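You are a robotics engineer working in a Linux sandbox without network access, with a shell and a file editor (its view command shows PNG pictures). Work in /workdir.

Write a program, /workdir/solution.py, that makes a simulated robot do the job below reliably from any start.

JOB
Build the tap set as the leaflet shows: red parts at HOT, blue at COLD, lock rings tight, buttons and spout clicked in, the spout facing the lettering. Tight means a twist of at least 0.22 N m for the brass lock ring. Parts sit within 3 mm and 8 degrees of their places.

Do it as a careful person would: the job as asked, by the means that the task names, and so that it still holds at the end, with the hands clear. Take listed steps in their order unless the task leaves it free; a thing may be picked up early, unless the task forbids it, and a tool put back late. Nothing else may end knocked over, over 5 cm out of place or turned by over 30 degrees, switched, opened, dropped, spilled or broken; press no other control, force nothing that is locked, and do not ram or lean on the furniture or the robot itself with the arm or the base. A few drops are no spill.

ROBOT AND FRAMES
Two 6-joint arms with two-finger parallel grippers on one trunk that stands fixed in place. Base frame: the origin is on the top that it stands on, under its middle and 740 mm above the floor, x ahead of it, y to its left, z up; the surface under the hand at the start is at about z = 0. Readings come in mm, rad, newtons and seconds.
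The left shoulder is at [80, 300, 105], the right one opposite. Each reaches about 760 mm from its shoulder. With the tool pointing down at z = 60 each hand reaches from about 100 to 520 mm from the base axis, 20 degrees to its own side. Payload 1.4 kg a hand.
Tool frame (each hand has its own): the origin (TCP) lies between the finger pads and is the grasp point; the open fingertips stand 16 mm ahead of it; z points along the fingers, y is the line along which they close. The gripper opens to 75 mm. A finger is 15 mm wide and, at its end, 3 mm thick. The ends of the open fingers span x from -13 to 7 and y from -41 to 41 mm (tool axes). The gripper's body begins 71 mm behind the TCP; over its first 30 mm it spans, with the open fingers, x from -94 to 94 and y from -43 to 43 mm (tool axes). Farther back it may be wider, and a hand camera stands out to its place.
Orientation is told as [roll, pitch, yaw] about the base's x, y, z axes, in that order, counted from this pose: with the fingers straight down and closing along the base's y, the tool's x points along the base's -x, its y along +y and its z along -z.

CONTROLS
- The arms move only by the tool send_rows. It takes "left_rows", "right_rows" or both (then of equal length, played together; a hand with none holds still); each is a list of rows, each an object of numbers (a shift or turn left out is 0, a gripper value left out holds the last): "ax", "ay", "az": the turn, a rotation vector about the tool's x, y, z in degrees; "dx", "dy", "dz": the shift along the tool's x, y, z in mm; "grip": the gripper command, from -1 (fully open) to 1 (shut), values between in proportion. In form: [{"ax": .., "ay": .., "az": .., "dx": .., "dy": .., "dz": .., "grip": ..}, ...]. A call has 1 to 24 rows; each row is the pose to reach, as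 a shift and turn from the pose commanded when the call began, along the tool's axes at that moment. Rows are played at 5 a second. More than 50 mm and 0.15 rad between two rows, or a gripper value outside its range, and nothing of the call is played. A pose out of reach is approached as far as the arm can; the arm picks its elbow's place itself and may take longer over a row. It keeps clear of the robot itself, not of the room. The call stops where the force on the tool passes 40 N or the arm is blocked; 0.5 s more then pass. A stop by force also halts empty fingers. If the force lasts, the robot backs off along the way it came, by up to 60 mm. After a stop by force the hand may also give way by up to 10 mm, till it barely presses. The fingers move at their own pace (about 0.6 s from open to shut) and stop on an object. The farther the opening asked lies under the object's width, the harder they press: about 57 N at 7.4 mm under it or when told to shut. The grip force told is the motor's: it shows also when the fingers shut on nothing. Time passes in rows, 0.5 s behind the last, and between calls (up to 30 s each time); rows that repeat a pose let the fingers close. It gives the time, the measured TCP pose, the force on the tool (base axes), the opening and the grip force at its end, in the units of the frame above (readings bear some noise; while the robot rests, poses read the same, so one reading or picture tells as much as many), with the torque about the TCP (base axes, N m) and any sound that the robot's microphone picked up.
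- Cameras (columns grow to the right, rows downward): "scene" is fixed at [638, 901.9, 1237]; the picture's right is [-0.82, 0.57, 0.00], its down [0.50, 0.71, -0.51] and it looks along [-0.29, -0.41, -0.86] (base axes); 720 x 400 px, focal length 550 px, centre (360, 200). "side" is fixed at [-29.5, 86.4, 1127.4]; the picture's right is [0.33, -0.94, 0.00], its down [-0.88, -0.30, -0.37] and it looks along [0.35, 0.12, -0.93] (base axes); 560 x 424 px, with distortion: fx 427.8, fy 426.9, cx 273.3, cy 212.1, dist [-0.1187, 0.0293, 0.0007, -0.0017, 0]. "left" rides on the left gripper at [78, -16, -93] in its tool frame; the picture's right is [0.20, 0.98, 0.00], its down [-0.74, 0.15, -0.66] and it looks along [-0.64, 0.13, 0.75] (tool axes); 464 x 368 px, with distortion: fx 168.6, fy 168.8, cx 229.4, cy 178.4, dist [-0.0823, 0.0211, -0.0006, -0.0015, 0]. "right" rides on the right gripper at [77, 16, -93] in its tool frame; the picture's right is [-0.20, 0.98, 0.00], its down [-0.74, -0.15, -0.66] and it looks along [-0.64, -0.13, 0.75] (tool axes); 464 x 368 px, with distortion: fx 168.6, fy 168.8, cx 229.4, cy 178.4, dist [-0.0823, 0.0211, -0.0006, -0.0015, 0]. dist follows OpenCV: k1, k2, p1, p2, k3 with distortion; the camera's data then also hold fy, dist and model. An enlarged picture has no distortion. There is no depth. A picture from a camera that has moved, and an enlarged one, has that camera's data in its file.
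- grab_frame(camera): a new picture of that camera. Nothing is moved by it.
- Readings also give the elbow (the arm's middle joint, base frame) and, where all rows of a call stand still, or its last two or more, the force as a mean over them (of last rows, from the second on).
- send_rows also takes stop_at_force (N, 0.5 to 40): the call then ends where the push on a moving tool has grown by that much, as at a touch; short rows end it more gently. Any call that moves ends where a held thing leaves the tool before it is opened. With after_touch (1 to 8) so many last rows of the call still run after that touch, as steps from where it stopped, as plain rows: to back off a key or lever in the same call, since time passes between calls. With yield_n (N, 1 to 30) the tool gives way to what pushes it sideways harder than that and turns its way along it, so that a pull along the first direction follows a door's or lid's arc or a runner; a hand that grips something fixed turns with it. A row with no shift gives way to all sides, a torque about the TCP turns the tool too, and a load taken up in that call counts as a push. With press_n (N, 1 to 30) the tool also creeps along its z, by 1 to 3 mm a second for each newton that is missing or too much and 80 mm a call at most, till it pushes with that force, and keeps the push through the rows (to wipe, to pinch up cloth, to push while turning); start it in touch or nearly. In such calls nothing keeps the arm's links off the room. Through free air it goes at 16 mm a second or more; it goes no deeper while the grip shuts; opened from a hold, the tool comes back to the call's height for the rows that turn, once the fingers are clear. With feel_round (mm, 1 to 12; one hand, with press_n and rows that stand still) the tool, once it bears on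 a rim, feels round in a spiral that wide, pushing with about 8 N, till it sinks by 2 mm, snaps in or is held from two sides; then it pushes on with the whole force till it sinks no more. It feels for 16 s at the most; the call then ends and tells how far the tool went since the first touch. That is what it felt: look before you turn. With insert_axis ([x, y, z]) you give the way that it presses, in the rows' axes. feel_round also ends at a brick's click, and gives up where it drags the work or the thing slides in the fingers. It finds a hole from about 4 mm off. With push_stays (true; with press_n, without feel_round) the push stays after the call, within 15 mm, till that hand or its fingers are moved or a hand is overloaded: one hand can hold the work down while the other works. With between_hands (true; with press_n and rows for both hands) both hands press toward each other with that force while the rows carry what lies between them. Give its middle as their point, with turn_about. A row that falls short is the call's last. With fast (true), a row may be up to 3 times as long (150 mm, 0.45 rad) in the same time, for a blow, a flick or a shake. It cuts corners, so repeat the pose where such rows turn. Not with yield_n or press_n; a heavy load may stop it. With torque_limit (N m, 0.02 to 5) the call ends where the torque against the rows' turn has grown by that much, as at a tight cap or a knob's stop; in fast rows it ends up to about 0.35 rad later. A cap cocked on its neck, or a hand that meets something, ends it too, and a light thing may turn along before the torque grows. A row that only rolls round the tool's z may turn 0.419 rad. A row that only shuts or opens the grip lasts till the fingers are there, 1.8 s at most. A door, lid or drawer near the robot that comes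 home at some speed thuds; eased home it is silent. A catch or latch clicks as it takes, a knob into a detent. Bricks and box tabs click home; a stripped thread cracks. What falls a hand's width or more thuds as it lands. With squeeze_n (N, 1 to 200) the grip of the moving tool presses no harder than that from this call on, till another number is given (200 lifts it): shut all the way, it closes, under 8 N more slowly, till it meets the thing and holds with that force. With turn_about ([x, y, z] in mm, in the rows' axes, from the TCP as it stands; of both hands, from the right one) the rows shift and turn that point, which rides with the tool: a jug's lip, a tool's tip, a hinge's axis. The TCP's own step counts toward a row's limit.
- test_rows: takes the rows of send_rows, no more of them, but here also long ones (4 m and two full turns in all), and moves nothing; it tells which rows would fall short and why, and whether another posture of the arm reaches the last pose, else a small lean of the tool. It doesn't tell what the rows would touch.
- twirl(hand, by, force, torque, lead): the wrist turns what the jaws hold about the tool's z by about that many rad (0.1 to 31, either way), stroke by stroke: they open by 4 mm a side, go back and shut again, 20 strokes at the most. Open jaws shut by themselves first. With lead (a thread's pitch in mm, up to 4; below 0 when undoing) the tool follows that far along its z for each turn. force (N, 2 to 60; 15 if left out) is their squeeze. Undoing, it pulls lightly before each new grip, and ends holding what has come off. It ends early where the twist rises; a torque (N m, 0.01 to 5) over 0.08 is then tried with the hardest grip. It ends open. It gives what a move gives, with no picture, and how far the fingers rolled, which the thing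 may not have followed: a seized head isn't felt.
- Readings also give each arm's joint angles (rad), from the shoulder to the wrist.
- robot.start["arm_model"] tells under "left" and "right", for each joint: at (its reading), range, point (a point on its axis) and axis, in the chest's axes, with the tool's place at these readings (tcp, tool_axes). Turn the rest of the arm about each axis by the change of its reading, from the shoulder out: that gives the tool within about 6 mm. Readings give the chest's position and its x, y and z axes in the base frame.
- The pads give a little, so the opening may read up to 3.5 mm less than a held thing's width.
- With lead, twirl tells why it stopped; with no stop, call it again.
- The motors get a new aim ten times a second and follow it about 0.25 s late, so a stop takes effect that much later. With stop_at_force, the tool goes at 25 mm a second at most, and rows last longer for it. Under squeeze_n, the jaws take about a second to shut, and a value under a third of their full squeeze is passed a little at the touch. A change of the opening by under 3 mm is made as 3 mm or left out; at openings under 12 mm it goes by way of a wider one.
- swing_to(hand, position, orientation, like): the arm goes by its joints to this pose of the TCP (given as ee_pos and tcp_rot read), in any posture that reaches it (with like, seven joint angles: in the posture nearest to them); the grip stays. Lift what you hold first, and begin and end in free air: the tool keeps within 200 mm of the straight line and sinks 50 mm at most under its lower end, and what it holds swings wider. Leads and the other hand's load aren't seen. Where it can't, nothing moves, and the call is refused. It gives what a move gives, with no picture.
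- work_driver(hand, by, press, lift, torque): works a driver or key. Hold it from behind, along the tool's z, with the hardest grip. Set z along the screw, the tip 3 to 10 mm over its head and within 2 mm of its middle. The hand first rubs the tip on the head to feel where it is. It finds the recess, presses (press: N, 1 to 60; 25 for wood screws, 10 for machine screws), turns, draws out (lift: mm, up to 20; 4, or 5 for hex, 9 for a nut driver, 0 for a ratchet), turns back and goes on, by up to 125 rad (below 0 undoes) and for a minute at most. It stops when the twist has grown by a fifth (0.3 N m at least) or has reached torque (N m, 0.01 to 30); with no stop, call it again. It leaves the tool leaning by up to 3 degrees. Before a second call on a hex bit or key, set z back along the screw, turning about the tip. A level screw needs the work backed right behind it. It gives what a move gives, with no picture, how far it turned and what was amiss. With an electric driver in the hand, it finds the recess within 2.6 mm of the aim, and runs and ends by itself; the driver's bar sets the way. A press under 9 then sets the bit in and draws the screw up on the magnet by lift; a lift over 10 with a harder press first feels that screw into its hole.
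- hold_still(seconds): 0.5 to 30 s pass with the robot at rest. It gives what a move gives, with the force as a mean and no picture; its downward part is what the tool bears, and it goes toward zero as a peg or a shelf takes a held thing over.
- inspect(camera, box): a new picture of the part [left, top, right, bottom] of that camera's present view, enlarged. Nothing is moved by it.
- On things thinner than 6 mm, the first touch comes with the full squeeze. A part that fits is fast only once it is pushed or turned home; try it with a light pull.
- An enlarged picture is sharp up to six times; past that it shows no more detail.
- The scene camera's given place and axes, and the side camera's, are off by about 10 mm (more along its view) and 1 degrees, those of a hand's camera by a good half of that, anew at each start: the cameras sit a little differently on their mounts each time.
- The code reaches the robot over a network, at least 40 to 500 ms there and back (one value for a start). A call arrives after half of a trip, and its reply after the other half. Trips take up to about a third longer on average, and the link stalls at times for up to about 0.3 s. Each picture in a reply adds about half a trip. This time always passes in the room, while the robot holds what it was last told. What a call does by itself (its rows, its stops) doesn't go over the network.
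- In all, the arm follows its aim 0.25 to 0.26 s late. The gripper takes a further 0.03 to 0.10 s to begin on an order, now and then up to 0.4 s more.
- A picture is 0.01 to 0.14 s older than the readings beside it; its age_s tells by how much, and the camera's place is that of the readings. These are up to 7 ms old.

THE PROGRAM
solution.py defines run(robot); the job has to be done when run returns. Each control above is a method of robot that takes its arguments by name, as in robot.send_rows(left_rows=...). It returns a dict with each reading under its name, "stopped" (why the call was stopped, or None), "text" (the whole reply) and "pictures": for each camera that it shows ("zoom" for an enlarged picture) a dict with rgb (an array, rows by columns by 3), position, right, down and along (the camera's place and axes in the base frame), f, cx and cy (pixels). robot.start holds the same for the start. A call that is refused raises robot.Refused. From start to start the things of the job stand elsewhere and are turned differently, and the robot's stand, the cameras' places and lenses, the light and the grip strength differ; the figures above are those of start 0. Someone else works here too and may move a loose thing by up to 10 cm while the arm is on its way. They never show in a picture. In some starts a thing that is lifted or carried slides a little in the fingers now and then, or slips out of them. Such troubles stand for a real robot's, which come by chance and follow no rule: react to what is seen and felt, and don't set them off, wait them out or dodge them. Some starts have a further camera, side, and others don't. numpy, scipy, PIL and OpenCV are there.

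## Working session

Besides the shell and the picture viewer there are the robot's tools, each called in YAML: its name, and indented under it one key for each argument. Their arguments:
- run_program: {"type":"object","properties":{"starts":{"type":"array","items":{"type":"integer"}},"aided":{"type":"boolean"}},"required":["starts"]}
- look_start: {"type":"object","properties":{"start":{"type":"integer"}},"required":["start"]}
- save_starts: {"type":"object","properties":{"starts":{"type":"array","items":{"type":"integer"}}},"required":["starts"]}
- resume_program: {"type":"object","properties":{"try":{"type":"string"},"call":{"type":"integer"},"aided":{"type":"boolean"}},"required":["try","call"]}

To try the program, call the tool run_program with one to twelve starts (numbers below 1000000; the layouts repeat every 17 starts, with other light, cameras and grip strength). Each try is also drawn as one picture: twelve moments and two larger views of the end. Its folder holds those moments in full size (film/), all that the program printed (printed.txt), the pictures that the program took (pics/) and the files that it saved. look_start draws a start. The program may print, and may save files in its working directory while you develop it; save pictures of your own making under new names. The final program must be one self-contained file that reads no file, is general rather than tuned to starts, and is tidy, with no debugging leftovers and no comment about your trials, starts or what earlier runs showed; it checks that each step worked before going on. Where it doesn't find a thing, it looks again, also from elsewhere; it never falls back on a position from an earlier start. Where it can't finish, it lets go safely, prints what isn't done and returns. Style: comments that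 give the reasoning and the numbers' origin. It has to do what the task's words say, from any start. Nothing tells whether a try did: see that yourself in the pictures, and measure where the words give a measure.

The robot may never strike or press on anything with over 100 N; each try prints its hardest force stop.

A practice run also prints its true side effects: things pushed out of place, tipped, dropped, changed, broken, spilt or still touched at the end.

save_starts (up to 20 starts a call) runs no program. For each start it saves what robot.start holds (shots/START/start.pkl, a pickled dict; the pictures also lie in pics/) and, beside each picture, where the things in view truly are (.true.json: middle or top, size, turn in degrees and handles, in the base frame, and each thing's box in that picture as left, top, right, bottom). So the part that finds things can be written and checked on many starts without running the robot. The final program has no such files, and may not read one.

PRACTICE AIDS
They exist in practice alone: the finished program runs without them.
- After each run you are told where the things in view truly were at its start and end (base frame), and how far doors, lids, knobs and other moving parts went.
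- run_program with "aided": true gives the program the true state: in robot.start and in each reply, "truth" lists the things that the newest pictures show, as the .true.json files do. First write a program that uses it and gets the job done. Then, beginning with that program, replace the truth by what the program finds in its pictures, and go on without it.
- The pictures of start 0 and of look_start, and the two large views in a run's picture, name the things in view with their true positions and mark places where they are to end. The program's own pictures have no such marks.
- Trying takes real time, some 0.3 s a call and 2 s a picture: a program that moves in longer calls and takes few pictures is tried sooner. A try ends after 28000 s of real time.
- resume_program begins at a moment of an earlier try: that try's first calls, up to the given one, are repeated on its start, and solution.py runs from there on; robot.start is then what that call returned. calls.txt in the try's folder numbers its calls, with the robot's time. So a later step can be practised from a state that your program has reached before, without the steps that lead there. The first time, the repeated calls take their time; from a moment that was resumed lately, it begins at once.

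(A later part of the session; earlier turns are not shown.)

View /workdir/view/a.png

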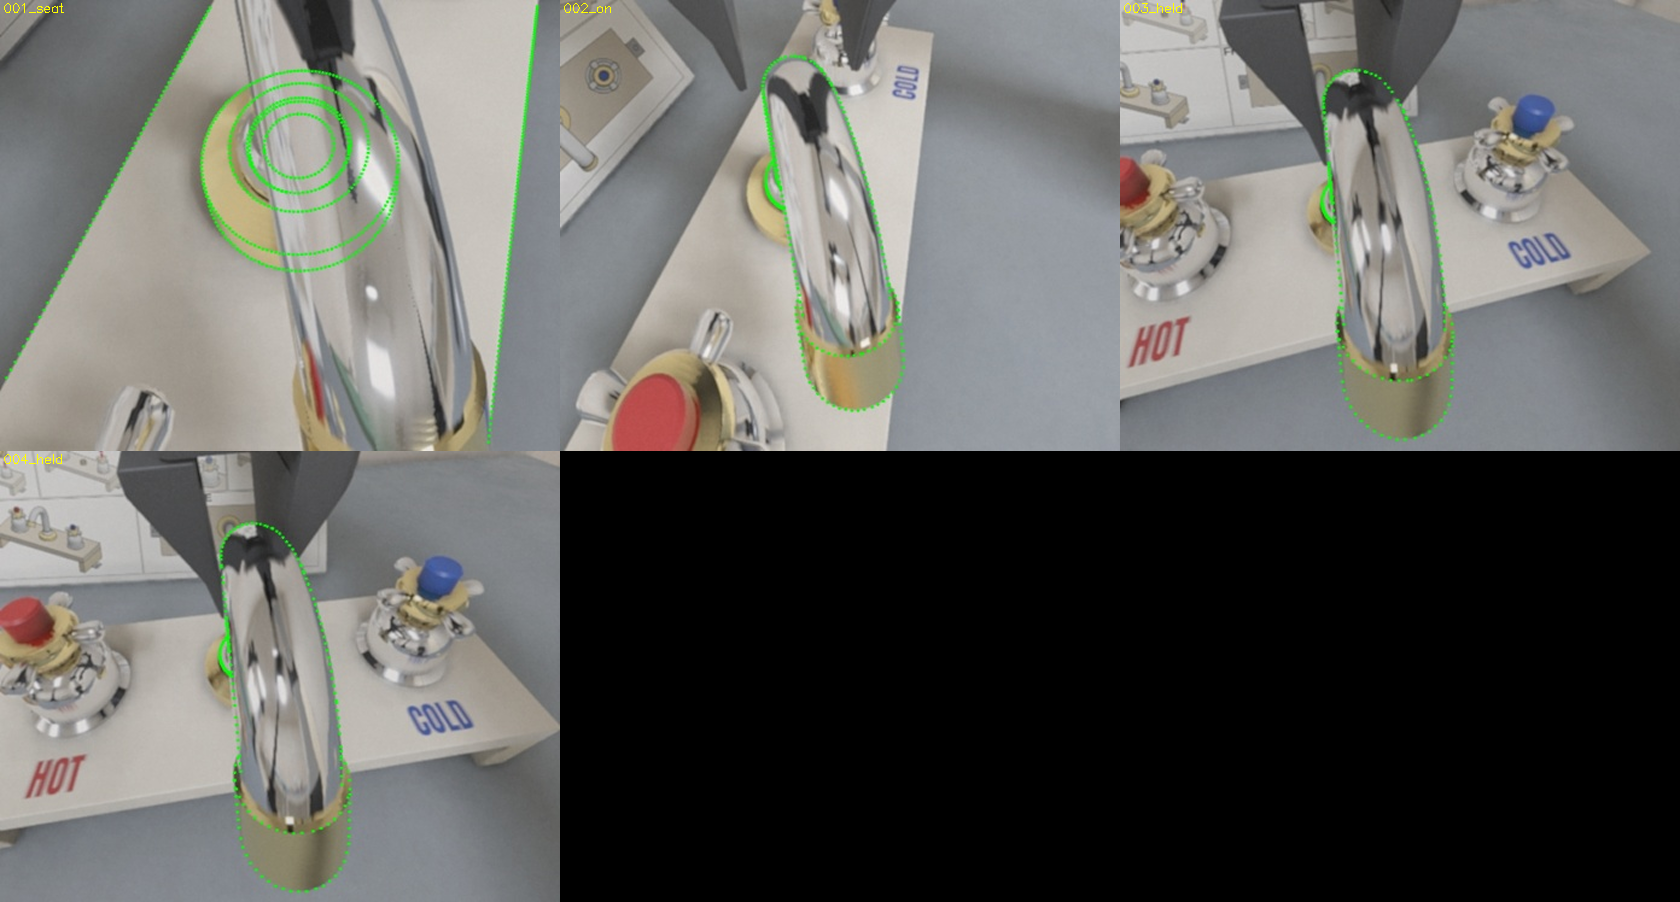

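```bash
cd /workdir; ls; ls runs | tail -5; wc -l src/*.py; cat src/j_fit.py
```

```text
__pycache__
dev
pics
runs
shots
solution.py
src
start0
tru.py
view
072_start3030
072_start3031
072_start3032
072_start3041
074_start3023
   510 src/a_core.py
   103 src/b_shapes.py
   219 src/b_things.py
   186 src/c_fit.py
    51 src/d_colour.py
   137 src/e_room.py
    75 src/f_calib.py
   128 src/f_search.py
   311 src/g_bench.py
   302 src/h_find.py
   218 src/i_work.py
   433 src/j_fit.py
  2673 total
# ----------------------------------------------------------------------------------------------
# Fitting
# ----------------------------------------------------------------------------------------------

TIGHT, RING_TIGHT = 0.22, 4.5      # N m, as the job asks; mm of a tight ring over the deck
HAND_SIDE, HAND_SWEEP = 60, 115      # mm that the fingers' roots stand out sideways and at most, with 10 to spare
PATIENCE = 4000      # s after which a step that has failed is not tried again; the job takes a third of that


def at_home(kind):
    """A finished part's pose in its seat's frame."""
    return shift(z=RING_TIGHT if kind is RING else kind.home)


def swivelled(pose, point, degrees):
    """A pose turned about the upright through a point."""
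    return shift(*point) @ turn('z', degrees) @ shift(*-point) @ pose


def well_down(kind, place):
    """Whether a part with this pose in a seat's frame has entered that seat. Anywhere else within 7 mm of the
    axis it would stand higher."""
    return norm(place[:2, 3]) < 7 and place[2, 3] < kind.home + kind.proud and place[2, 2] > 0.99


def nearest_home(kind, place):
    """The right pose nearest to this one, both in a seat's frame, and whether the part counts as there. The
    limits are the job's 3 mm and 8 degrees, less about twice the error of the measurement."""
    homes = at_home(kind) @ kind.turns[:1 if kind is SPOUT else None]
    errors = gap(homes, place)
    best = norm(errors[:, 3:], axis=1).argmin()
    aside, high, askew = norm(errors[best, :2]), errors[best, 2], norm(errors[best, 3:6 if kind.period else 5])
    return homes[best], aside < 2.5 and high < 2.2 and askew < 6


class Fitter(Picker):
    """Fits the parts on the deck. A seat is named by its y in the deck's frame."""

    # -- looking

    def look_at_seat(self, y):
        """A seat's frame as the main arm's camera sees it, from the deck and what is fitted there: close round the
        seat, or else farther along. The picture tells the tilt less well than the calibration does; where it
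        tells little at all, that alone is used."""
        arm, seat = self.main, self.deck @ shift(y=y)
        for span in (45, 135):
            here = [thing for thing in self.things if thing.fitted and abs(gap(seat, thing.pose)[1]) < span]
            shape = sum((thing.shape.moved(inv(seat) @ thing.pose) for thing in here), DECK.moved(shift(y=-y)))
            points = carry(seat, [*grid((58, 14.5), (span, 15), (0, 1)), (0, 0, 68)])
            if arm.lens().inside(arm.lens().project(points)).mean() > 0.2:
                view = arm.zoom(box_round(arm.lens(), points, 2))
                others = [(thing.shape, arm.pose @ arm.held if thing is arm.load else thing.pose)
                          for thing in self.things if thing not in here]
                fit = Fit(shape, seat, [view], [2, 2, 1.5, 0.06, 0.06, 0.4], (2.5, 1.5, 0.8, 0.4, 0.2), others)
                self.note('seat', Thing(Kind('seat', shape, 0), seat), view, fit)
                if fit.quality > GOOD_FIT and norm(gap(seat, fit.pose)[:3]) < 6:
                    return fit.pose
        return seat

    def step_back(self, kind, y):
        """Take the main camera to a place near a seat from which it shows, at a slant, what may be on it."""
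        arm, seat = self.main, self.deck @ shift(y=y)
        top = max(kind.home + kind.shape.high[2] + 3, 72)      # over the valve's pin at least
        spots = carry(seat, [(-40, 0, 3), (0, -40, 3), (0, 40, 3), (0, 0, top), (0, 0, top + 10)])
        poses, seen = self.lookouts(arm, spots)
        ways = (poses @ arm.mount)[:, :3, 3] - seat[:3, 3]
        merits = seen.mean(axis=1) ** 2 * np.minimum(angle(ways, UP), 35) / norm(ways, axis=1)
        self.travel(arm, poses[merits.argmax()])

    def look_on_seat(self, thing, frame, rise, spin):
        """The pose, in a seat's frame, of a part that may stand there up to 'rise' mm higher than it should, and up
        to 'spin' degrees turned from how it was last; None if it is not seen. The fit is held to the seat's
        axis, which makes the height and the turn the more exact."""
        arm, kind = self.main, thing.kind
        deepest = LOOSE_SPOUT if kind is SPOUT and not self.link.clicked else at_home(kind)
        turned = frame @ turn('z', heading((inv(frame) @ thing.pose)[:3, 0]))
        guesses = turned @ turn('z', grid((spin * bool(kind.period), 5))[:, 0]) @ deepest
        view = zoom_on(arm, kind.shape, np.concatenate([guesses, shift(z=rise) @ guesses]), 6)
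        others = [(DECK, frame @ shift(y=-gap(self.deck, frame)[1]))]
        others += [(other.shape, other.pose) for other in self.things if other.fitted and other is not thing]
        if kind is SPOUT:      # it may be cocked any way about the seat's rim
            # A fit that is lower than a loose spout can stand has taken a dark reflection for the faint top of its
            # arch, and is made again at a fixed height.
            for play in rise / 4, 0.1:
                guess, spread = shift(z=play / 2) @ turned @ deepest, np.array([0.5, 0.5, play, 2.5, 2.5, spin / 2])
                fit = likeliest_fit(kind.shape, guess, turned @ shift(z=8), spread, view, others)
                if self.link.clicked or gap(turned @ deepest, fit.pose)[2] > -2:
                    break
        else:
            rises, slack = np.outer(np.arange(-2, rise), UP), [0.3, 0.3, 2, 1.5, 1.5, 5]
            fit = best_fit(kind.shape, guesses, rises, view, slack, others=others, tries=3)
        self.note('on', Thing(kind, turned @ deepest), view, fit)
        place = inv(frame) @ fit.pose
        # The spout's outline is like nothing else; a new round part is told from what is under it by its colour.
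        right = kind is SPOUT or thing.fitted or appearance(view, kind.shape, fit.pose, others + view.own())[1] > 0.3
        return place if right and fit.quality > GOOD_FIT and place[2, 3] > deepest[2, 3] - 4 else None

    def confirm(self, thing, y):
        """Check that a part that has been let go sits at its place. One picture may mislead, so a fault is
        believed only if it shows from two more places."""
        seat = self.deck @ shift(y=y)
        for again in range(3):
            if again or thing.kind is SPOUT:      # the spout is too large to be seen from right over it
                self.step_back(thing.kind, y)
            place = self.look_on_seat(thing, self.look_at_seat(y), 8, 8)
            if place is not None:
                home, there = nearest_home(thing.kind, place)
                self.log('confirm', gap(home, place))
                thing.pose, thing.fitted = seat @ (home if there else place), there
                if there:
                    return
        raise Trouble('the %s does not sit at its place' % thing.kind.name)

    # -- putting on

    def insert(self, y):
        """Bring the part in the main hand onto its seat. Returns the frame of the seat, turned as the part is."""
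        arm, kind = self.main, self.main.load.kind
        bottom = kind.home + (2 if kind is SPOUT else -2)      # the spout must not click in yet
        for radius in (2.0, 3.5, 2.0, 3.0):
            costs = self.seat_costs(kind, y, inv(arm.held)[None], self.heights(arm))[0]
            if not np.isfinite(costs.min()):
                raise Trouble('the %s sits too badly in the fingers to be fitted' % kind.name)
            turned = kind.turns[costs.argmin()]
            over = self.deck @ shift(y=y, z=kind.over) @ turned @ inv(arm.held)
            if norm(gap(arm.pose, over)[:3]) > 15:
                self.travel(arm, over)
            arm.settle(over, 1.5, 2)
            self.look_in_hand(arm)
            frame, height = self.look_at_seat(y) @ turned, kind.over - 7
            # The chamfers lead a part in from 1.5 mm off. Where it stands on a rim instead, the soft arm cannot
            # rub it across, so it is raised and tried at six spots round about. The handle's square is also turned
            # a little.
            ways = turn('z', RANDOM.uniform(0, 60) + np.array([0, 120, 240, 60, 180, 300]))[:, :3, 0]
            spots = frame @ shift(*radius * ways.T) @ turn('z', (kind is HANDLE) * 2 * radius * ways[:, 0])
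            for spot in [frame, *spots]:
                arm.reach(shift(z=height + 3) @ spot @ inv(arm.held), 0.6)
                height = self.lower(arm, spot, bottom)
                self.log('low', gap(frame, arm.pose @ arm.held), gap(frame, spot)[:2])
                if height < kind.home + kind.proud:
                    return frame
            arm.glide(line(arm.pose, shift(z=kind.over - height) @ arm.pose, 7.0))
        raise Trouble('the %s does not go onto its seat' % kind.name)

    def press(self, tool, frame, forces):
        """From this pose of the tool, push the part in the fingers straight down its seat, harder and harder till
        it clicks, and let go."""
        arm = self.main
        for force in forces:
            if not self.link.clicked:
                arm.glide([tool] * 2, push=[force - 2, force], point=frame[:3, 3])
                self.log('press', force, self.link.readings[arm.name + '_ft_force'], gap(frame, arm.pose @ arm.held))
        self.let_go(arm, HOVER, seat_opening(arm.load.kind))
        if not self.link.clicked:
            raise Trouble('it has not clicked in')

    def tighten(self, ring, y):
        """Screw a ring down in strokes about its own axis, then draw it tight by the wrist's torque."""
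        arm, seat = self.main, self.deck @ shift(y=y)
        facings = heading(seat[:3, 3] - arm.base) + np.arange(112, -113, -8)      # clockwise from above
        tools = tool_at(np.tile(carry(seat, [0, 0, RING.home + 2 + TIP]), (len(facings), 1)), facings)
        deepest = shift(z=RING_TIGHT - RING.home) @ tools
        heights, points = self.heights(arm, ring), hand_cloud(50)
        # A spout that stands in the block may leave the hand little room; then short strokes are the better.
        bulk = points[points[:, 2] < -30]
        spare = sum(heights.clearance(deepest, bulk, margin) > margin - 2 for margin in (2, 6, 10, 14))
        spare *= (arm.room(deepest) > 4) & (heights.clearance(deepest, points, 2) > 0)
        strokes = [np.arange(first, first + count) for count in range(4, 18) for first in range(len(spare) - count + 1)]
        middle = len(spare) // 2
        stroke = max(strokes, key=lambda arc: spare[arc].min() ** 2 * (len(arc) - 1.5 - 0.1 * abs(arc.mean() - middle)))
        self.log('stroke', facings[stroke[[0, -1]]], spare[stroke].min())
        if not spare[stroke].min():
            raise Trouble('there is no room to turn the lock ring')
        arm.set_grip(50)
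        self.travel(arm, shift(z=HOVER) @ tools[stroke[len(stroke) // 2]])
        seen = self.look_at_seat(y)
        arm.reach(shift(z=20) @ seen @ inv(seat) @ tools[stroke[len(stroke) // 2]], 1.5)
        tools, seat, turned = shift(*seen[:3, 3] - seat[:3, 3]) @ tools[stroke], seen, 0.0
        arm.reach(tools[len(tools) // 2], 1.5)
        for _ in range(int(6 * 360 / (8 * len(tools) - 8))):      # the thread has a little over three turns
            sunk = shift(z=-min(turned / 360 * 1.5, RING.home - RING_TIGHT))      # its pitch is 1.5 mm
            back = wrap(heading(-tools[0, :3, 0]) - heading(-arm.pose[:3, 0]))
            arm.follow(swivelled(sunk @ tools[0], seat[:3, 3], np.linspace(-back, 0, int(abs(back) / 8) + 2)[1:]), 0)
            arm.reach(sunk @ tools[0], 1.5)
            arm.set_grip(0, squeeze_n=22)      # with this squeeze the pads slip before the thread is strained
            try:
                arm.glide(sunk @ tools[1:], push=2.0, torque_limit=0.2)
                turned += 8 * len(tools) - 8
                self.log('stroke', turned, self.link.readings[arm.name + '_torque'], arm.opening)
            except Stopped:
                self.log('stroke stopped', turned, self.link.readings[arm.name + '_torque'])
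                arm.set_grip(50)
                arm.reach(sunk @ tools[len(tools) // 3], 1.0)
                if self.draw_tight(sunk @ tools[len(tools) // 3]):
                    return arm.reach(shift(z=25) @ arm.pose, 2.0)
            arm.set_grip(50)
        raise Trouble('the lock ring does not get tight')

    def draw_tight(self, tool):
        """With the full grip, turn on by small steps till the twist is twice what is asked for, which leaves
        room for the wrist's friction of up to 0.1 N m in the reading."""
        arm, tight = self.main, False
        arm.set_grip(0, squeeze_n=FULL_GRIP)
        for degrees in np.arange(2, 31, 2):
            arm.glide([tool @ turn('z', degrees)])
            twist = self.link.readings[arm.name + '_torque'][2]
            self.log('tight', degrees, twist)
            tight = twist > 2 * TIGHT
            if tight:
                break
        arm.glide([arm.pose])
        arm.set_grip(50)
        return tight

    def turn_home(self, spout):
        """Take the spout, which stands loosely in its seat, from above, and turn it to the lettering in as many
        grips as that takes. Only then is it pushed home, since it no longer swivels once it has clicked."""
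        arm = self.main
        for left in range(7, -1, -1):
            yaw = heading((inv(self.deck) @ spout.pose)[:3, 0])
            spout.pose = self.deck @ turn('z', yaw) @ LOOSE_SPOUT
            number, end = self.turning_grip(spout, self.deck @ at_home(SPOUT), yaw)
            if not self.go_over(arm, spout, spout.pose @ SPOUT.grips.before[number], SPOUT.grips.openings[number]):
                continue
            frame = self.look_at_seat(0.0)
            place = self.look_on_seat(spout, frame, 8, 20)
            if place is None:
                raise Trouble('the spout is not seen on its seat')
            if abs(wrap(heading(place[:3, 0]) - yaw)) > 10:      # it has swivelled, so the grip needs thinking over
                spout.pose = frame @ place
                continue
            self.close_on(arm, spout, frame @ place, number)
            # It clicks in only if it is upright within a degree or so.
            turns = np.linspace(yaw + wrap(heading(place[:3, 0]) - yaw), end, int(abs(yaw - end) / 5) + 2)
            cocked = norm(gap(turn('z', turns[0]) @ LOOSE_SPOUT, place)[2:5]) > 3      # then its turn is seen less well
            self.log('turn spout', yaw, turns[0], end, gap(turn('z', turns[0]) @ LOOSE_SPOUT, place), SPOUT.grips.after[number, :3, 3])
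            tools = frame @ turn('z', turns) @ shift(z=max(place[2, 3], SPOUT.home + 2)) @ inv(arm.held)
            arm.glide([*line(arm.pose, tools[0], 2.5, 1.5), *tools[1:]])
            if end == 0 and not (cocked and left > 4):
                return self.press(self.aim_spout(frame), frame, (8, 13, 18, 23, 28, 33))
            self.let_go(arm, HOVER, seat_opening(SPOUT))
        raise Trouble('the spout cannot be turned to the lettering')

    def aim_spout(self, frame):
        """Hold the spout upright and toward the lettering just over its home, and return the tool's pose for that.
        Its round tube may have turned in the fingers, and 4 degrees would put its middle 3 mm aside."""
        arm = self.main
        for _ in range(3):
            held, home = arm.held, frame @ shift(z=SPOUT.home) @ inv(arm.held)
            arm.reach(shift(z=2) @ home, 0.6)
            self.look_in_hand(arm)
            slip = gap(held, arm.held)[5]      # the seat holds it in all other ways
            self.log('slip', slip, heading((inv(frame) @ arm.pose @ arm.held)[:3, 0]), [t['yaw'] for t in self.link.readings.get('truth') or [] if 'silver spout' in t['name']])
            arm.held = held @ turn('z', slip)
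            if abs(slip) < 2:
                break
        return home

    def turning_grip(self, spout, goal, yaw):
        """The number of the grip that turns the spout, which stands this far turned from a goal, farthest toward
        that, and the turn that is left then. It is near the spigot's axis, since a push anywhere else would cock
        the spout."""
        arm, grips = self.main, SPOUT.grips
        numbers, costs = self.best_grips(arm, spout, 0.8 * norm(grips.after[:, :2, 3], axis=1))
        if not len(numbers):
            raise Trouble('the spout cannot be taken where it stands')
        picks = np.unique(np.round(np.geomspace(1, len(numbers), 400)).astype(int) - 1)
        turns = np.linspace(yaw, 0, int(abs(yaw) / 6) + 2)
        tools = goal @ turn('z', turns) @ grips.after[numbers[picks], None]
        heights = self.heights(arm, spout)
        ways = self.pose_costs(arm, tools.reshape(-1, 4, 4), seat_opening(SPOUT), heights, (0, HOVER))
        ways = ways.reshape(len(picks), -1)
        steps = np.maximum(np.cumprod(ways < 120, axis=1).sum(axis=1), 1)
        ends, left = ways[np.arange(len(picks)), steps - 1].clip(0, 120), len(turns) - steps
        best = np.argmin(costs[picks] + ends + 10 * left + 60 * (left > 0))
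        return numbers[picks[best]], turns[steps[best] - 1]

    def make_room(self, y, needed):
        """A spout that stands in the block is as high as the fingers' roots are when they work at a seat. If its
        arch is nearer to this seat than needed, swivel it in its hole till it is beyond the hand's sweep."""
        arm, opening, turns = self.main, seat_opening(SPOUT), np.array(sorted(range(-170, 181, 10), key=abs))
        seats, arch = carry(self.deck, [(0, y, 0), (0, 0, 0), (0, -y, 0)]), TUBE[6:, :3, 3]
        spout = next((thing for thing in self.things if thing.in_block), None)
        for _ in range(5 if spout else 0):
            poses = swivelled(spout.pose, spout.pose[:3, 3], turns)
            rooms = norm(carry(poses, arch)[:, :, None, :2] - seats[:, :2], axis=-1).min(axis=1) - TUBE_RADII[-1]
            free = self.heights(arm, spout).clearance(poses, arch, 24) > TUBE_RADII[-1]
            best = np.argmax(np.minimum(rooms.min(axis=1), HAND_SWEEP) * free - 0.1 * np.abs(turns))
            self.log('room', rooms[0], turns[best], rooms[best])
            if rooms[0, 0] > needed or not turns[best]:
                break
            number, left = self.turning_grip(spout, poses[best], -turns[best])
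            seen = self.approach(arm, spout, SPOUT.grips.before[number], opening)
            if seen is not None:
                self.close_on(arm, spout, seen, number)
                by = turns[best] + left
                with contextlib.suppress(Stopped):      # the look after it tells how far it has come
                    arm.glide(swivelled(arm.pose, seen[:3, 3], np.linspace(0, by, int(abs(by) / 5) + 2)[1:]))
                self.let_go(arm, HOVER, opening)
                self.pinpoint(arm, spout)
        self.busy = None

    def straighten(self, y):
        """A handle has 7 degrees of play on its square, and a hand at work beside it may have brushed it round.
        Returns whether it is seen to be straight; if not, it is turned back."""
        arm, seat, grips = self.main, self.deck @ shift(y=y), HANDLE.grips
        handle = next(thing for thing in self.things if thing.kind is HANDLE and abs(gap(seat, thing.pose)[1]) < 20)
        self.step_back(HANDLE, y)
        place = self.look_on_seat(handle, self.look_at_seat(y), 1, 10)
        if place is None:
            return False
        askew = wrap(heading(place[:3, 0]), HANDLE.period)
        self.log('askew', askew)
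        place = at_home(HANDLE) @ turn('z', heading(place[:3, 0]))
        handle.pose = seat @ place
        if abs(askew) < 4:
            return True
        number = self.best_grips(arm, handle, 2 * angle(grips.after[:, :3, 2], -UP))[0][0]
        if self.go_over(arm, handle, handle.pose @ grips.before[number], grips.openings[number]):
            frame = self.look_at_seat(y)
            try:
                self.close_on(arm, handle, frame @ place, number)
                arm.glide(swivelled(arm.pose, frame[:3, 3], [-askew / 2, -askew]))
            finally:
                self.let_go(arm, HOVER)
        return False

    # -- the job

    def seated(self, kind, y):
        """The part of this kind that an earlier attempt has left on this seat and that need not come off again."""
        for thing in self.things:
            place = inv(self.deck @ shift(y=y)) @ thing.pose
            if thing.kind is kind and well_down(kind, place):
                good = self.link.clicked if kind in BUTTONS else kind in (RING, SPOUT) or nearest_home(kind, place)[1]
                return thing if good else None

    def fit(self, kind, y):
        thing = self.seated(kind, y)
        if not thing:
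            thing, self.link.sounds = self.fetch(kind, y), ''
            frame = self.insert(y)
            if kind in BUTTONS:
                self.press(self.main.pose, frame, (6, 10, 14, 19, 25))
            else:
                self.let_go(self.main, HOVER if kind is SPOUT else 25, seat_opening(kind))
        self.busy = self.main, thing
        if kind is RING:
            self.tighten(thing, y)
        if kind is SPOUT and not self.link.clicked:
            self.turn_home(thing)
        self.confirm(thing, y)

    def free_hand(self, y):
        """After a mishap: get the hand empty and clear. Returns the part that it was dealing with, if the place
        of that is now in doubt."""
        for arm in self.arms:
            arm.anchor()
        if not self.busy:
            return None
        arm, thing = self.busy
        if arm.load and holds(arm) and not well_down(thing.kind, inv(self.deck @ shift(y=y)) @ arm.pose @ arm.held):
            return self.put_aside(arm)
        if arm.load and not holds(arm):      # it has slipped out, and lies somewhere below
            thing.pose, arm.load = thing.kind.grounded(arm.pose @ arm.held), None
        with contextlib.suppress(Stopped):      # the next route leads on from wherever the hand has got to
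            self.let_go(arm, HOVER)
        return thing

    def find_again(self, thing, y):
        """Look for a part on its seat, if it was last near that, and else round its last place."""
        kind, seat = thing.kind, self.deck @ shift(y=y)
        if norm(gap(seat, thing.pose)[:2]) < 40:
            thing.pose = seat @ shift(z=kind.home) @ turn('z', heading((inv(seat) @ thing.pose)[:3, 0]))
            for _ in range(3):
                self.step_back(kind, y)
                place = self.look_on_seat(thing, self.look_at_seat(y), kind.over - kind.home - 6, 45)
                if place is not None:
                    thing.pose = seat @ place
                    return
        self.search_anew(thing)

    def attempt(self, kind, y):
        self.busy, self.link.sounds = None, ''
        for again in range(8):
            try:
                doubtful = self.free_hand(y) if again else None
                if doubtful:
                    self.find_again(doubtful, y)
                self.log('STEP', kind.name, y)
                if kind is not SPOUT and again < 5:      # after two mishaps, more room is worth the trouble
                    self.make_room(y, HAND_SIDE if again < 2 else HAND_SWEEP - 15)
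                return self.fit(kind, y)
            except MISHAPS as trouble:
                print('%s: %s' % (kind.name, trouble))
                self.log('TROUBLE', trouble)
                if self.link.readings['clock'] > PATIENCE:
                    break
        with contextlib.suppress(*MISHAPS):
            self.free_hand(y)
        raise Trouble('the %s is not fitted, nor is any part that comes after it' % kind.name)

    def build(self):
        self.begin()
        self.search(14)
        if not self.hot_side:
            raise Trouble('the lettering is not seen')
        hot = SEAT_PITCH * np.sign(self.hot_side)
        self.log('hot', self.hot_side)
        self.note('map', None, None, None)
        for at_hot, at_cold in VALVES, (RING, RING), (BELL, BELL), (HANDLE, HANDLE), BUTTONS:
            self.attempt(at_hot, hot)
            self.attempt(at_cold, -hot)
        self.attempt(COLLAR, 0.0)
        self.attempt(SPOUT, 0.0)
        for y in hot, -hot:
            for _ in range(5):
                with contextlib.suppress(*MISHAPS):
                    if self.straighten(y):
                        break
            else:
                raise Trouble('a handle is not seen to be straight')


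def run(robot):
    job = Fitter(robot)
    try:
        job.build()
        print('The tap set is built.')
    except MISHAPS as trouble:
        print('Not done: %s.' % trouble)
    if job.main:
        job.go_to_look(job.main, job.parked(job.main))
```

```bash
cd /workdir; cat runs/074_start3023/log.txt | tail -40; cat runs/074_start3023/printed.txt | tail; cat dev/full.py; cat dev/lg.sh; cat src/i_work.py
```

```text
1762 MEM 99 now 99 ['_run_code', '<module>', 'g', 'run', 'resumed', 'anchor']
1763 grip right spout [ 319.99 -164.66  112.6 ] lean 11.10 opening 37
1766 MEM 158 now 127 ['<module>', 'g', 'run', 'turn_home', 'go_over', 'set_grip']
1766 spare 172.75
1771 #1 seat seat 0.72 [ 0.06  0.45  0.17 -0.06  0.08  0.15]
1771 #2 on spout 0.69 [ 0.78  0.2   1.29 -0.37 -1.14  0.07]
1781 in [-0.49 -0.74 -0.12  0.15 -0.01  0.07]
1782 turn spout -59.64 -59.72 0.00 [ 0.78  0.2   1.29 -0.38 -1.14 -0.  ] [-0.39  0.   77.97]
1793 #3 held spout 0.67 [ 4.58  0.71  0.34  0.92 -4.59 -4.3 ] [ 5.7   0.71 77.74]
1793 slip -4.30 -4.27 [-94.]
1801 #4 held spout 0.67 [ 4.56  1.1   0.24  1.04 -4.58  0.04] [ 5.67  0.76 77.85]
1801 slip 0.04 -0.00 [-90.]
1805 press 8 [-1.1  0.2  7.5] [-2.42 -0.67 -7.61 -0.19  0.52  0.02]
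1806 >> send_rows {'heard': 'snap'}
1806 press 13 [-1.3 -1.2 10.9] [-2.24 -0.75 -8.42 -0.24  0.46  0.19]
1809 >> send_rows {'heard': 'pop'}
Traceback (most recent call last):
  File "/workdir/dev/devlog.py", line 56, in g
    try: f(robot)
         ~^^^^^^^
  File "solution.py", line 9, in run
    j.turn_home(s); j.confirm(s,0.0)
    ~~~~~~~~~~~^^^
  File "/workdir/dev/tap.py", line 2502, in turn_home
    return self.press(self.aim_spout(frame), frame, (8, 13, 18, 23, 28, 33))
           ~~~~~~~~~~^^^^^^^^^^^^^^^^^^^^^^^^^^^^^^^^^^^^^^^^^^^^^^^^^^^^^^^
  File "/workdir/dev/tap.py", line 2417, in press
    raise Trouble('it has not clicked in')
tap.Trouble: it has not clicked in
CRASH
import sys; sys.path.insert(0,'/workdir/dev')
from devlog import *
import tap
class J(Dev,Fitter): pass
tap.Fitter=J; tap.PATIENCE=2400
@guarded
def run(robot):
    tap.run(robot); print('END',time.process_time(),file=LOG)
#!/bin/bash
# lg.sh run [starts]: short account of each try
r=$1; shift
for d in $(ls -d /workdir/runs/${r}_start* | sort -t t -k3 -n); do s=${d##*start}; [ -n "$1" ] && [[ ! " $* " =~ " $s " ]] && continue
echo "== $s L$((s%17))"; grep -E "TROUBLE|NO LOOK|>> |Error|TURNED|MOVED (valve block|tap set)" $d/log.txt | grep -v -E "torque grew|'heard': 'snap'" | cut -c1-${W:-150} | head -${N:-14}; done
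# ----------------------------------------------------------------------------------------------
# Taking parts and setting them down
# ----------------------------------------------------------------------------------------------

FULL_GRIP = 200


class Picker(Finder):
    """Takes parts, carries them and sets them down."""

    def pinpoint(self, arm, thing, span=14):
        """Update a thing's pose, and return it just as this arm's camera sees it from close by. Moves are aimed
        at that pose, so the calibration's remaining errors drop out."""
        if thing.in_block:
            thing.pose = in_hole(thing.pose[:2, 3], heading(thing.pose[:3, 0]))
        view, others = zoom_on(arm, thing.shape, thing.pose, span), self.near(thing.middle, thing)
        about = shift(*thing.middle)
        upright = abs(thing.pose[2, 2]) > 0.99
        yaws = {0: [0], 90: np.arange(-40, 45, 10)}.get(thing.kind.period if upright else 360, [-8, -4, 0, 4, 8])
        guesses = about @ turn('z', yaws) @ inv(about) @ thing.pose
        # Far out and close to the foot, the calibration misses heights by 6 mm. A standing part is held to its
        # tilt in the fit: seen from above, its top and its foot would else be taken for one another.
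        tilt = 0.1 if thing.in_block else 0.3 if upright and thing.kind is not SPOUT else 3
        slack, offsets = [3, 3, 1.5 if tilt < 1 else 3, tilt, tilt, 5], grid((span, 1), (span, 1), (0, 1))
        fit = finest(best_fit(thing.shape, shift(z=z) @ guesses, offsets, view, slack, others=others)
                     for z in (0, -6, 6))
        if thing.kind is SPOUT and not thing.in_block and fit.quality < 0.65:      # it may lean at any angle
            second = refit_spout(self.cover(view, thing), Heights(self.standing(thing)), thing.pose, others)
            fit = finest([fit, Fit(SPOUT.shape, second.pose, [view], [3] * 6, others=others)])
        elif thing.kind is not SPOUT and thing.fallen:      # from afar, one way up may pass for another
            ray = unit(thing.middle - view.eye)
            second = finest(find_resting(thing.kind, rest, view, ray, thing.level, others) for rest in thing.kind.rests)
            fit = second if second.quality > fit.quality + 0.02 else fit
        self.note('seen', thing, view, fit)
        if fit.quality < GOOD_FIT:
            raise Trouble('the %s is not where it was' % thing.kind.name)
        thing.pose = shift(z=thing.level) @ thing.kind.grounded(fit.pose)      # a picture tells heights worst
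        return fit.pose

    def look_in_hand(self, arm):
        """Measure how the part sits in the fingers: it may have slid along the pads or turned between them. The
        pads leave it little freedom in the other ways, except that the spout's round tube can roll."""
        thing = arm.load
        if not holds(arm):
            raise Trouble('the %s is not in the fingers' % thing.kind.name)
        view = zoom_on(arm, thing.shape, arm.pose @ arm.held, 8)
        spread = [4, 1, 4, 6, 8, 6] if thing.kind is SPOUT else [3, 0.7, 3, 1.2, 4, 0.7 if thing.kind in VALVES else 3]
        pinch, others = view.hand @ shift(z=TIP / 2), self.near(view.hand[:3, 3])
        fit = likeliest_fit(thing.shape, view.hand @ arm.held, pinch, np.array(spread), view, others)
        self.note('held', thing, view, fit)
        arm.held = inv(view.hand) @ fit.pose

    def go_over(self, arm, thing, tool, opening):
        """Bring the open fingers to the doorstep of this pose at a thing, if the robot allows the pose. It counts
        as failed till the work there is done."""
        self.busy = arm, thing
        self.failed_grips.append((arm, tool))
        self.log('grip', arm.name, thing.kind.name, thing.middle, 'lean', angle(tool[:3, 2], -UP), 'opening', opening)
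        if self.heights(arm).clearance(arm.pose, hand_cloud(opening), 2) < 0:      # they straddle a valve's pin
            arm.glide(line(arm.pose, backed(arm, arm.pose, HOVER), 9.0))
        arm.set_grip(opening)
        self.log('spare', arm.spare(arm.motors(tool), opening))
        return self.travel(arm, backed(arm, tool, HOVER), arm.inward(tool))

    def go_in(self, arm, goal):
        """From its doorstep, go to a pose among things."""
        arm.settle(backed(arm, goal, HOVER - 10), 1.5, 2)
        arm.reach(goal)
        self.log('in', gap(goal, arm.pose))
        if norm(gap(arm.pose, goal)[:3]) > 4:
            raise Trouble('the fingers met something on their way')

    def approach(self, arm, thing, tool, opening):
        """Go to the doorstep of this pose of the tool, which is given in a thing's frame, and look at the thing.
        Returns its pose as seen, or None if the plan needs thinking over, as when it lies much differently."""
        planned = thing.pose @ tool
        if not self.go_over(arm, thing, planned, opening):
            return None
        seen = self.pinpoint(arm, thing)
        change = gap(planned, thing.pose @ tool)
        if norm(change[:3]) > 9 or norm(change[3:]) > 7:
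            self.failed_grips.pop()
            return None
        return seen if arm.allows([backed(arm, seen @ tool, HOVER - 10), seen @ tool]) else None

    def close_on(self, arm, thing, seen, number):
        """From close by, go to a grip on a thing at the pose where it was seen, and shut the fingers."""
        before, after, _, width, _ = (values[number] for values in thing.kind.grips)
        self.go_in(arm, seen @ before)
        # The pads centre the part and set it square; the hand's other errors stay in the grip.
        arm.held = step(gap(arm.pose, seen @ before) * [1, 0, 1, 0, 1, 0]) @ inv(after)
        arm.set_grip(0, squeeze_n=FULL_GRIP)
        if not width - 4 < arm.opening < width + 2.5:      # the pads give by up to 3.5 mm
            raise Trouble('the fingers shut to %.0f mm on the %s' % (arm.opening, thing.kind.name))
        arm.load = thing
        self.failed_grips.pop()

    def take(self, arm, thing, number):
        """Take a part and lift it. False if the grip needs thinking over."""
        seen = self.approach(arm, thing, thing.kind.grips.before[number], thing.kind.grips.openings[number])
        if seen is None:
            return False
        self.close_on(arm, thing, seen, number)
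        if thing.in_block:      # lifted as it leans, it could jam in its hole and take the block along
            pivot = arm.pose @ arm.held @ shift(z=10)
            arm.reach(pivot @ turn('y', HOLE_LEAN) @ inv(pivot) @ arm.pose)
        self.lift(arm)
        self.look_in_hand(arm)
        return True

    def lift(self, arm):
        """Raise the part in the fingers. One that reaches under the deck is first slid out; one on a seat or in
        the block, which no short slide frees, rises straight till it is free."""
        heights, shape = self.heights(arm), arm.load.shape
        points = carry(arm.pose @ arm.held, cloud(shape, shape.radius / 15))
        buried = -heights.clearance(np.eye(4), points, 2)
        if buried > 12:
            slides = shift(*grid((24, 3), (24, 3), (0, 1)).T) @ shift(z=2)
            free = (heights.clearance(slides, points, 6) > -8) & (arm.room(slides @ arm.pose) > 2)
            free &= heights.clearance(slides @ arm.pose, hand_cloud(round(arm.opening)), 2) > -3
            if free.any():
                arm.glide(line(arm.pose, min(slides[free], key=norm) @ arm.pose, 4.0))
            elif buried > LIFT - 8:
                arm.glide(line(arm.pose, shift(z=buried + 8 - LIFT) @ arm.pose, 7.0))
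        arm.glide(line(arm.pose, raised(arm, arm.pose), 7.0))

    def let_go(self, arm, back, opening=0.0):
        """Open the fingers with no strain left in the arm, and draw them back."""
        arm.glide([arm.pose])
        if arm.load:
            arm.load.pose, arm.load = arm.pose @ arm.held, None
        arm.set_grip(max(opening_for(arm.opening), opening))
        arm.glide(line(arm.pose, backed(arm, arm.pose, back), 9.0))

    def set_down(self, arm, pose):
        """Set the part in the fingers on the table. The table is felt for, since its height is known to 4 mm only."""
        thing = arm.load
        self.travel(arm, shift(z=LIFT) @ pose @ inv(arm.held))
        self.look_in_hand(arm)
        arm.reach(shift(z=8) @ pose @ inv(arm.held), 2.0)
        self.lower(arm, pose, -8.0, 3.0)
        self.let_go(arm, HOVER)
        thing.pose = thing.kind.grounded(thing.pose)

    def lower(self, arm, frame, bottom, stride=6.0):
        """Lower the part in the fingers over the frame, a stride at a time, which presses with some 4 N at
        most. Returns its height over the frame when it has reached the bottom or stopped sinking."""
        height = height_over(frame, arm)
        while height > bottom + 0.7:
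            before, way = height, np.linspace(height, max(height - stride, bottom), 3)[1:]
            arm.glide(shift(z=way) @ frame @ inv(arm.held), push=[0, 1.5])
            height = height_over(frame, arm)
            if before - height < 0.8:
                break
        return height

    def put_aside(self, arm):
        """Set the part in the fingers down at a free place, or else back where it was taken."""
        thing, back = arm.load, arm.load.pose
        if self.heights(arm).clearance(arm.pose @ arm.held, cloud(thing.shape, thing.shape.radius / 15), 2) < 15:
            self.lift(arm)
        self.look_in_hand(arm)
        poses = self.free_places(thing, self.heights(arm))
        prospects = self.prospects(thing, poses, (), ())
        cost, _, pose = self.resting_place(arm, thing, inv(arm.held)[None], np.zeros(1), poses, prospects)
        self.set_down(arm, pose if np.isfinite(cost) else back)

    def push_out(self, thing, arm, opening, tool, way, slide):
        """Slide a part as best_push has planned it."""
        behind = inv(thing.pose) @ tool
        seen = self.approach(arm, thing, behind, opening)
        if seen is not None:
            tool = shift(*(seen @ behind)[:3, 3] - tool[:3, 3]) @ tool
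            self.go_in(arm, tool)
            arm.glide([*line(tool, shift(*way) @ tool, 3.0), shift(*way - 2 * unit(way)) @ tool])
            self.log('pushed', gap(shift(*way) @ tool, arm.pose))
            thing.pose = shift(*slide) @ thing.pose
            arm.glide(line(arm.pose, backed(arm, arm.pose, HOVER), 9.0))

    def fetch(self, kind, y):
        """Get a part of this kind into the main hand with a grip that can fit it. A part that lies too far,
        on its side or hemmed in is first moved, by either hand, to where it lies better."""
        for _ in range(12):
            thing = self.loose(kind, self.deck @ shift(y=y))
            cost, number = self.direct_grip(thing, y)
            toppled = kind is not SPOUT and thing.pose[2, 2] < 0.95
            cost += 150 * toppled      # a hand that leans far fits a part less surely
            # An easy grip costs some 30. A move has its own risks, so it has to save a good deal.
            detour = np.inf
            if cost > 100:
                detour, arm, other_number, pose = self.way_up(thing) if toppled else self.better_place(thing, y)
            least = min(cost, detour + 50)
            push = self.best_push(thing) if least > (1000 if toppled else 170) else (np.inf,)
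            self.log('costs', cost, detour, push[0])
            if push[0] < least:
                self.log('push', push[2], push[5], angle(push[3][:3, 2], -UP))
                self.push_out(thing, *push[1:])
            elif detour + 50 < cost:
                self.log('move to', pose[:3, 3], angle(pose[:3, 2], UP))
                if self.take(arm, thing, other_number):
                    self.set_down(arm, pose)
                    if toppled and pose[2, 2] < 0.999:      # it falls or rolls to some rest
                        self.search_anew(thing)
                    self.park(self.other(self.main))
            elif number is None:
                self.busy = self.main, thing
                raise Trouble('neither hand can take the %s where it lies' % kind.name)
            elif self.take(self.main, thing, number):
                return thing
        raise Trouble('no grip on the %s lets it be fitted' % kind.name)


def holds(arm):
    return arm.opening > arm.load.kind.grips.widths.min() - 4


def height_over(frame, arm):
    return (arm.pose @ arm.held)[2, 3] - frame[2, 3]
```

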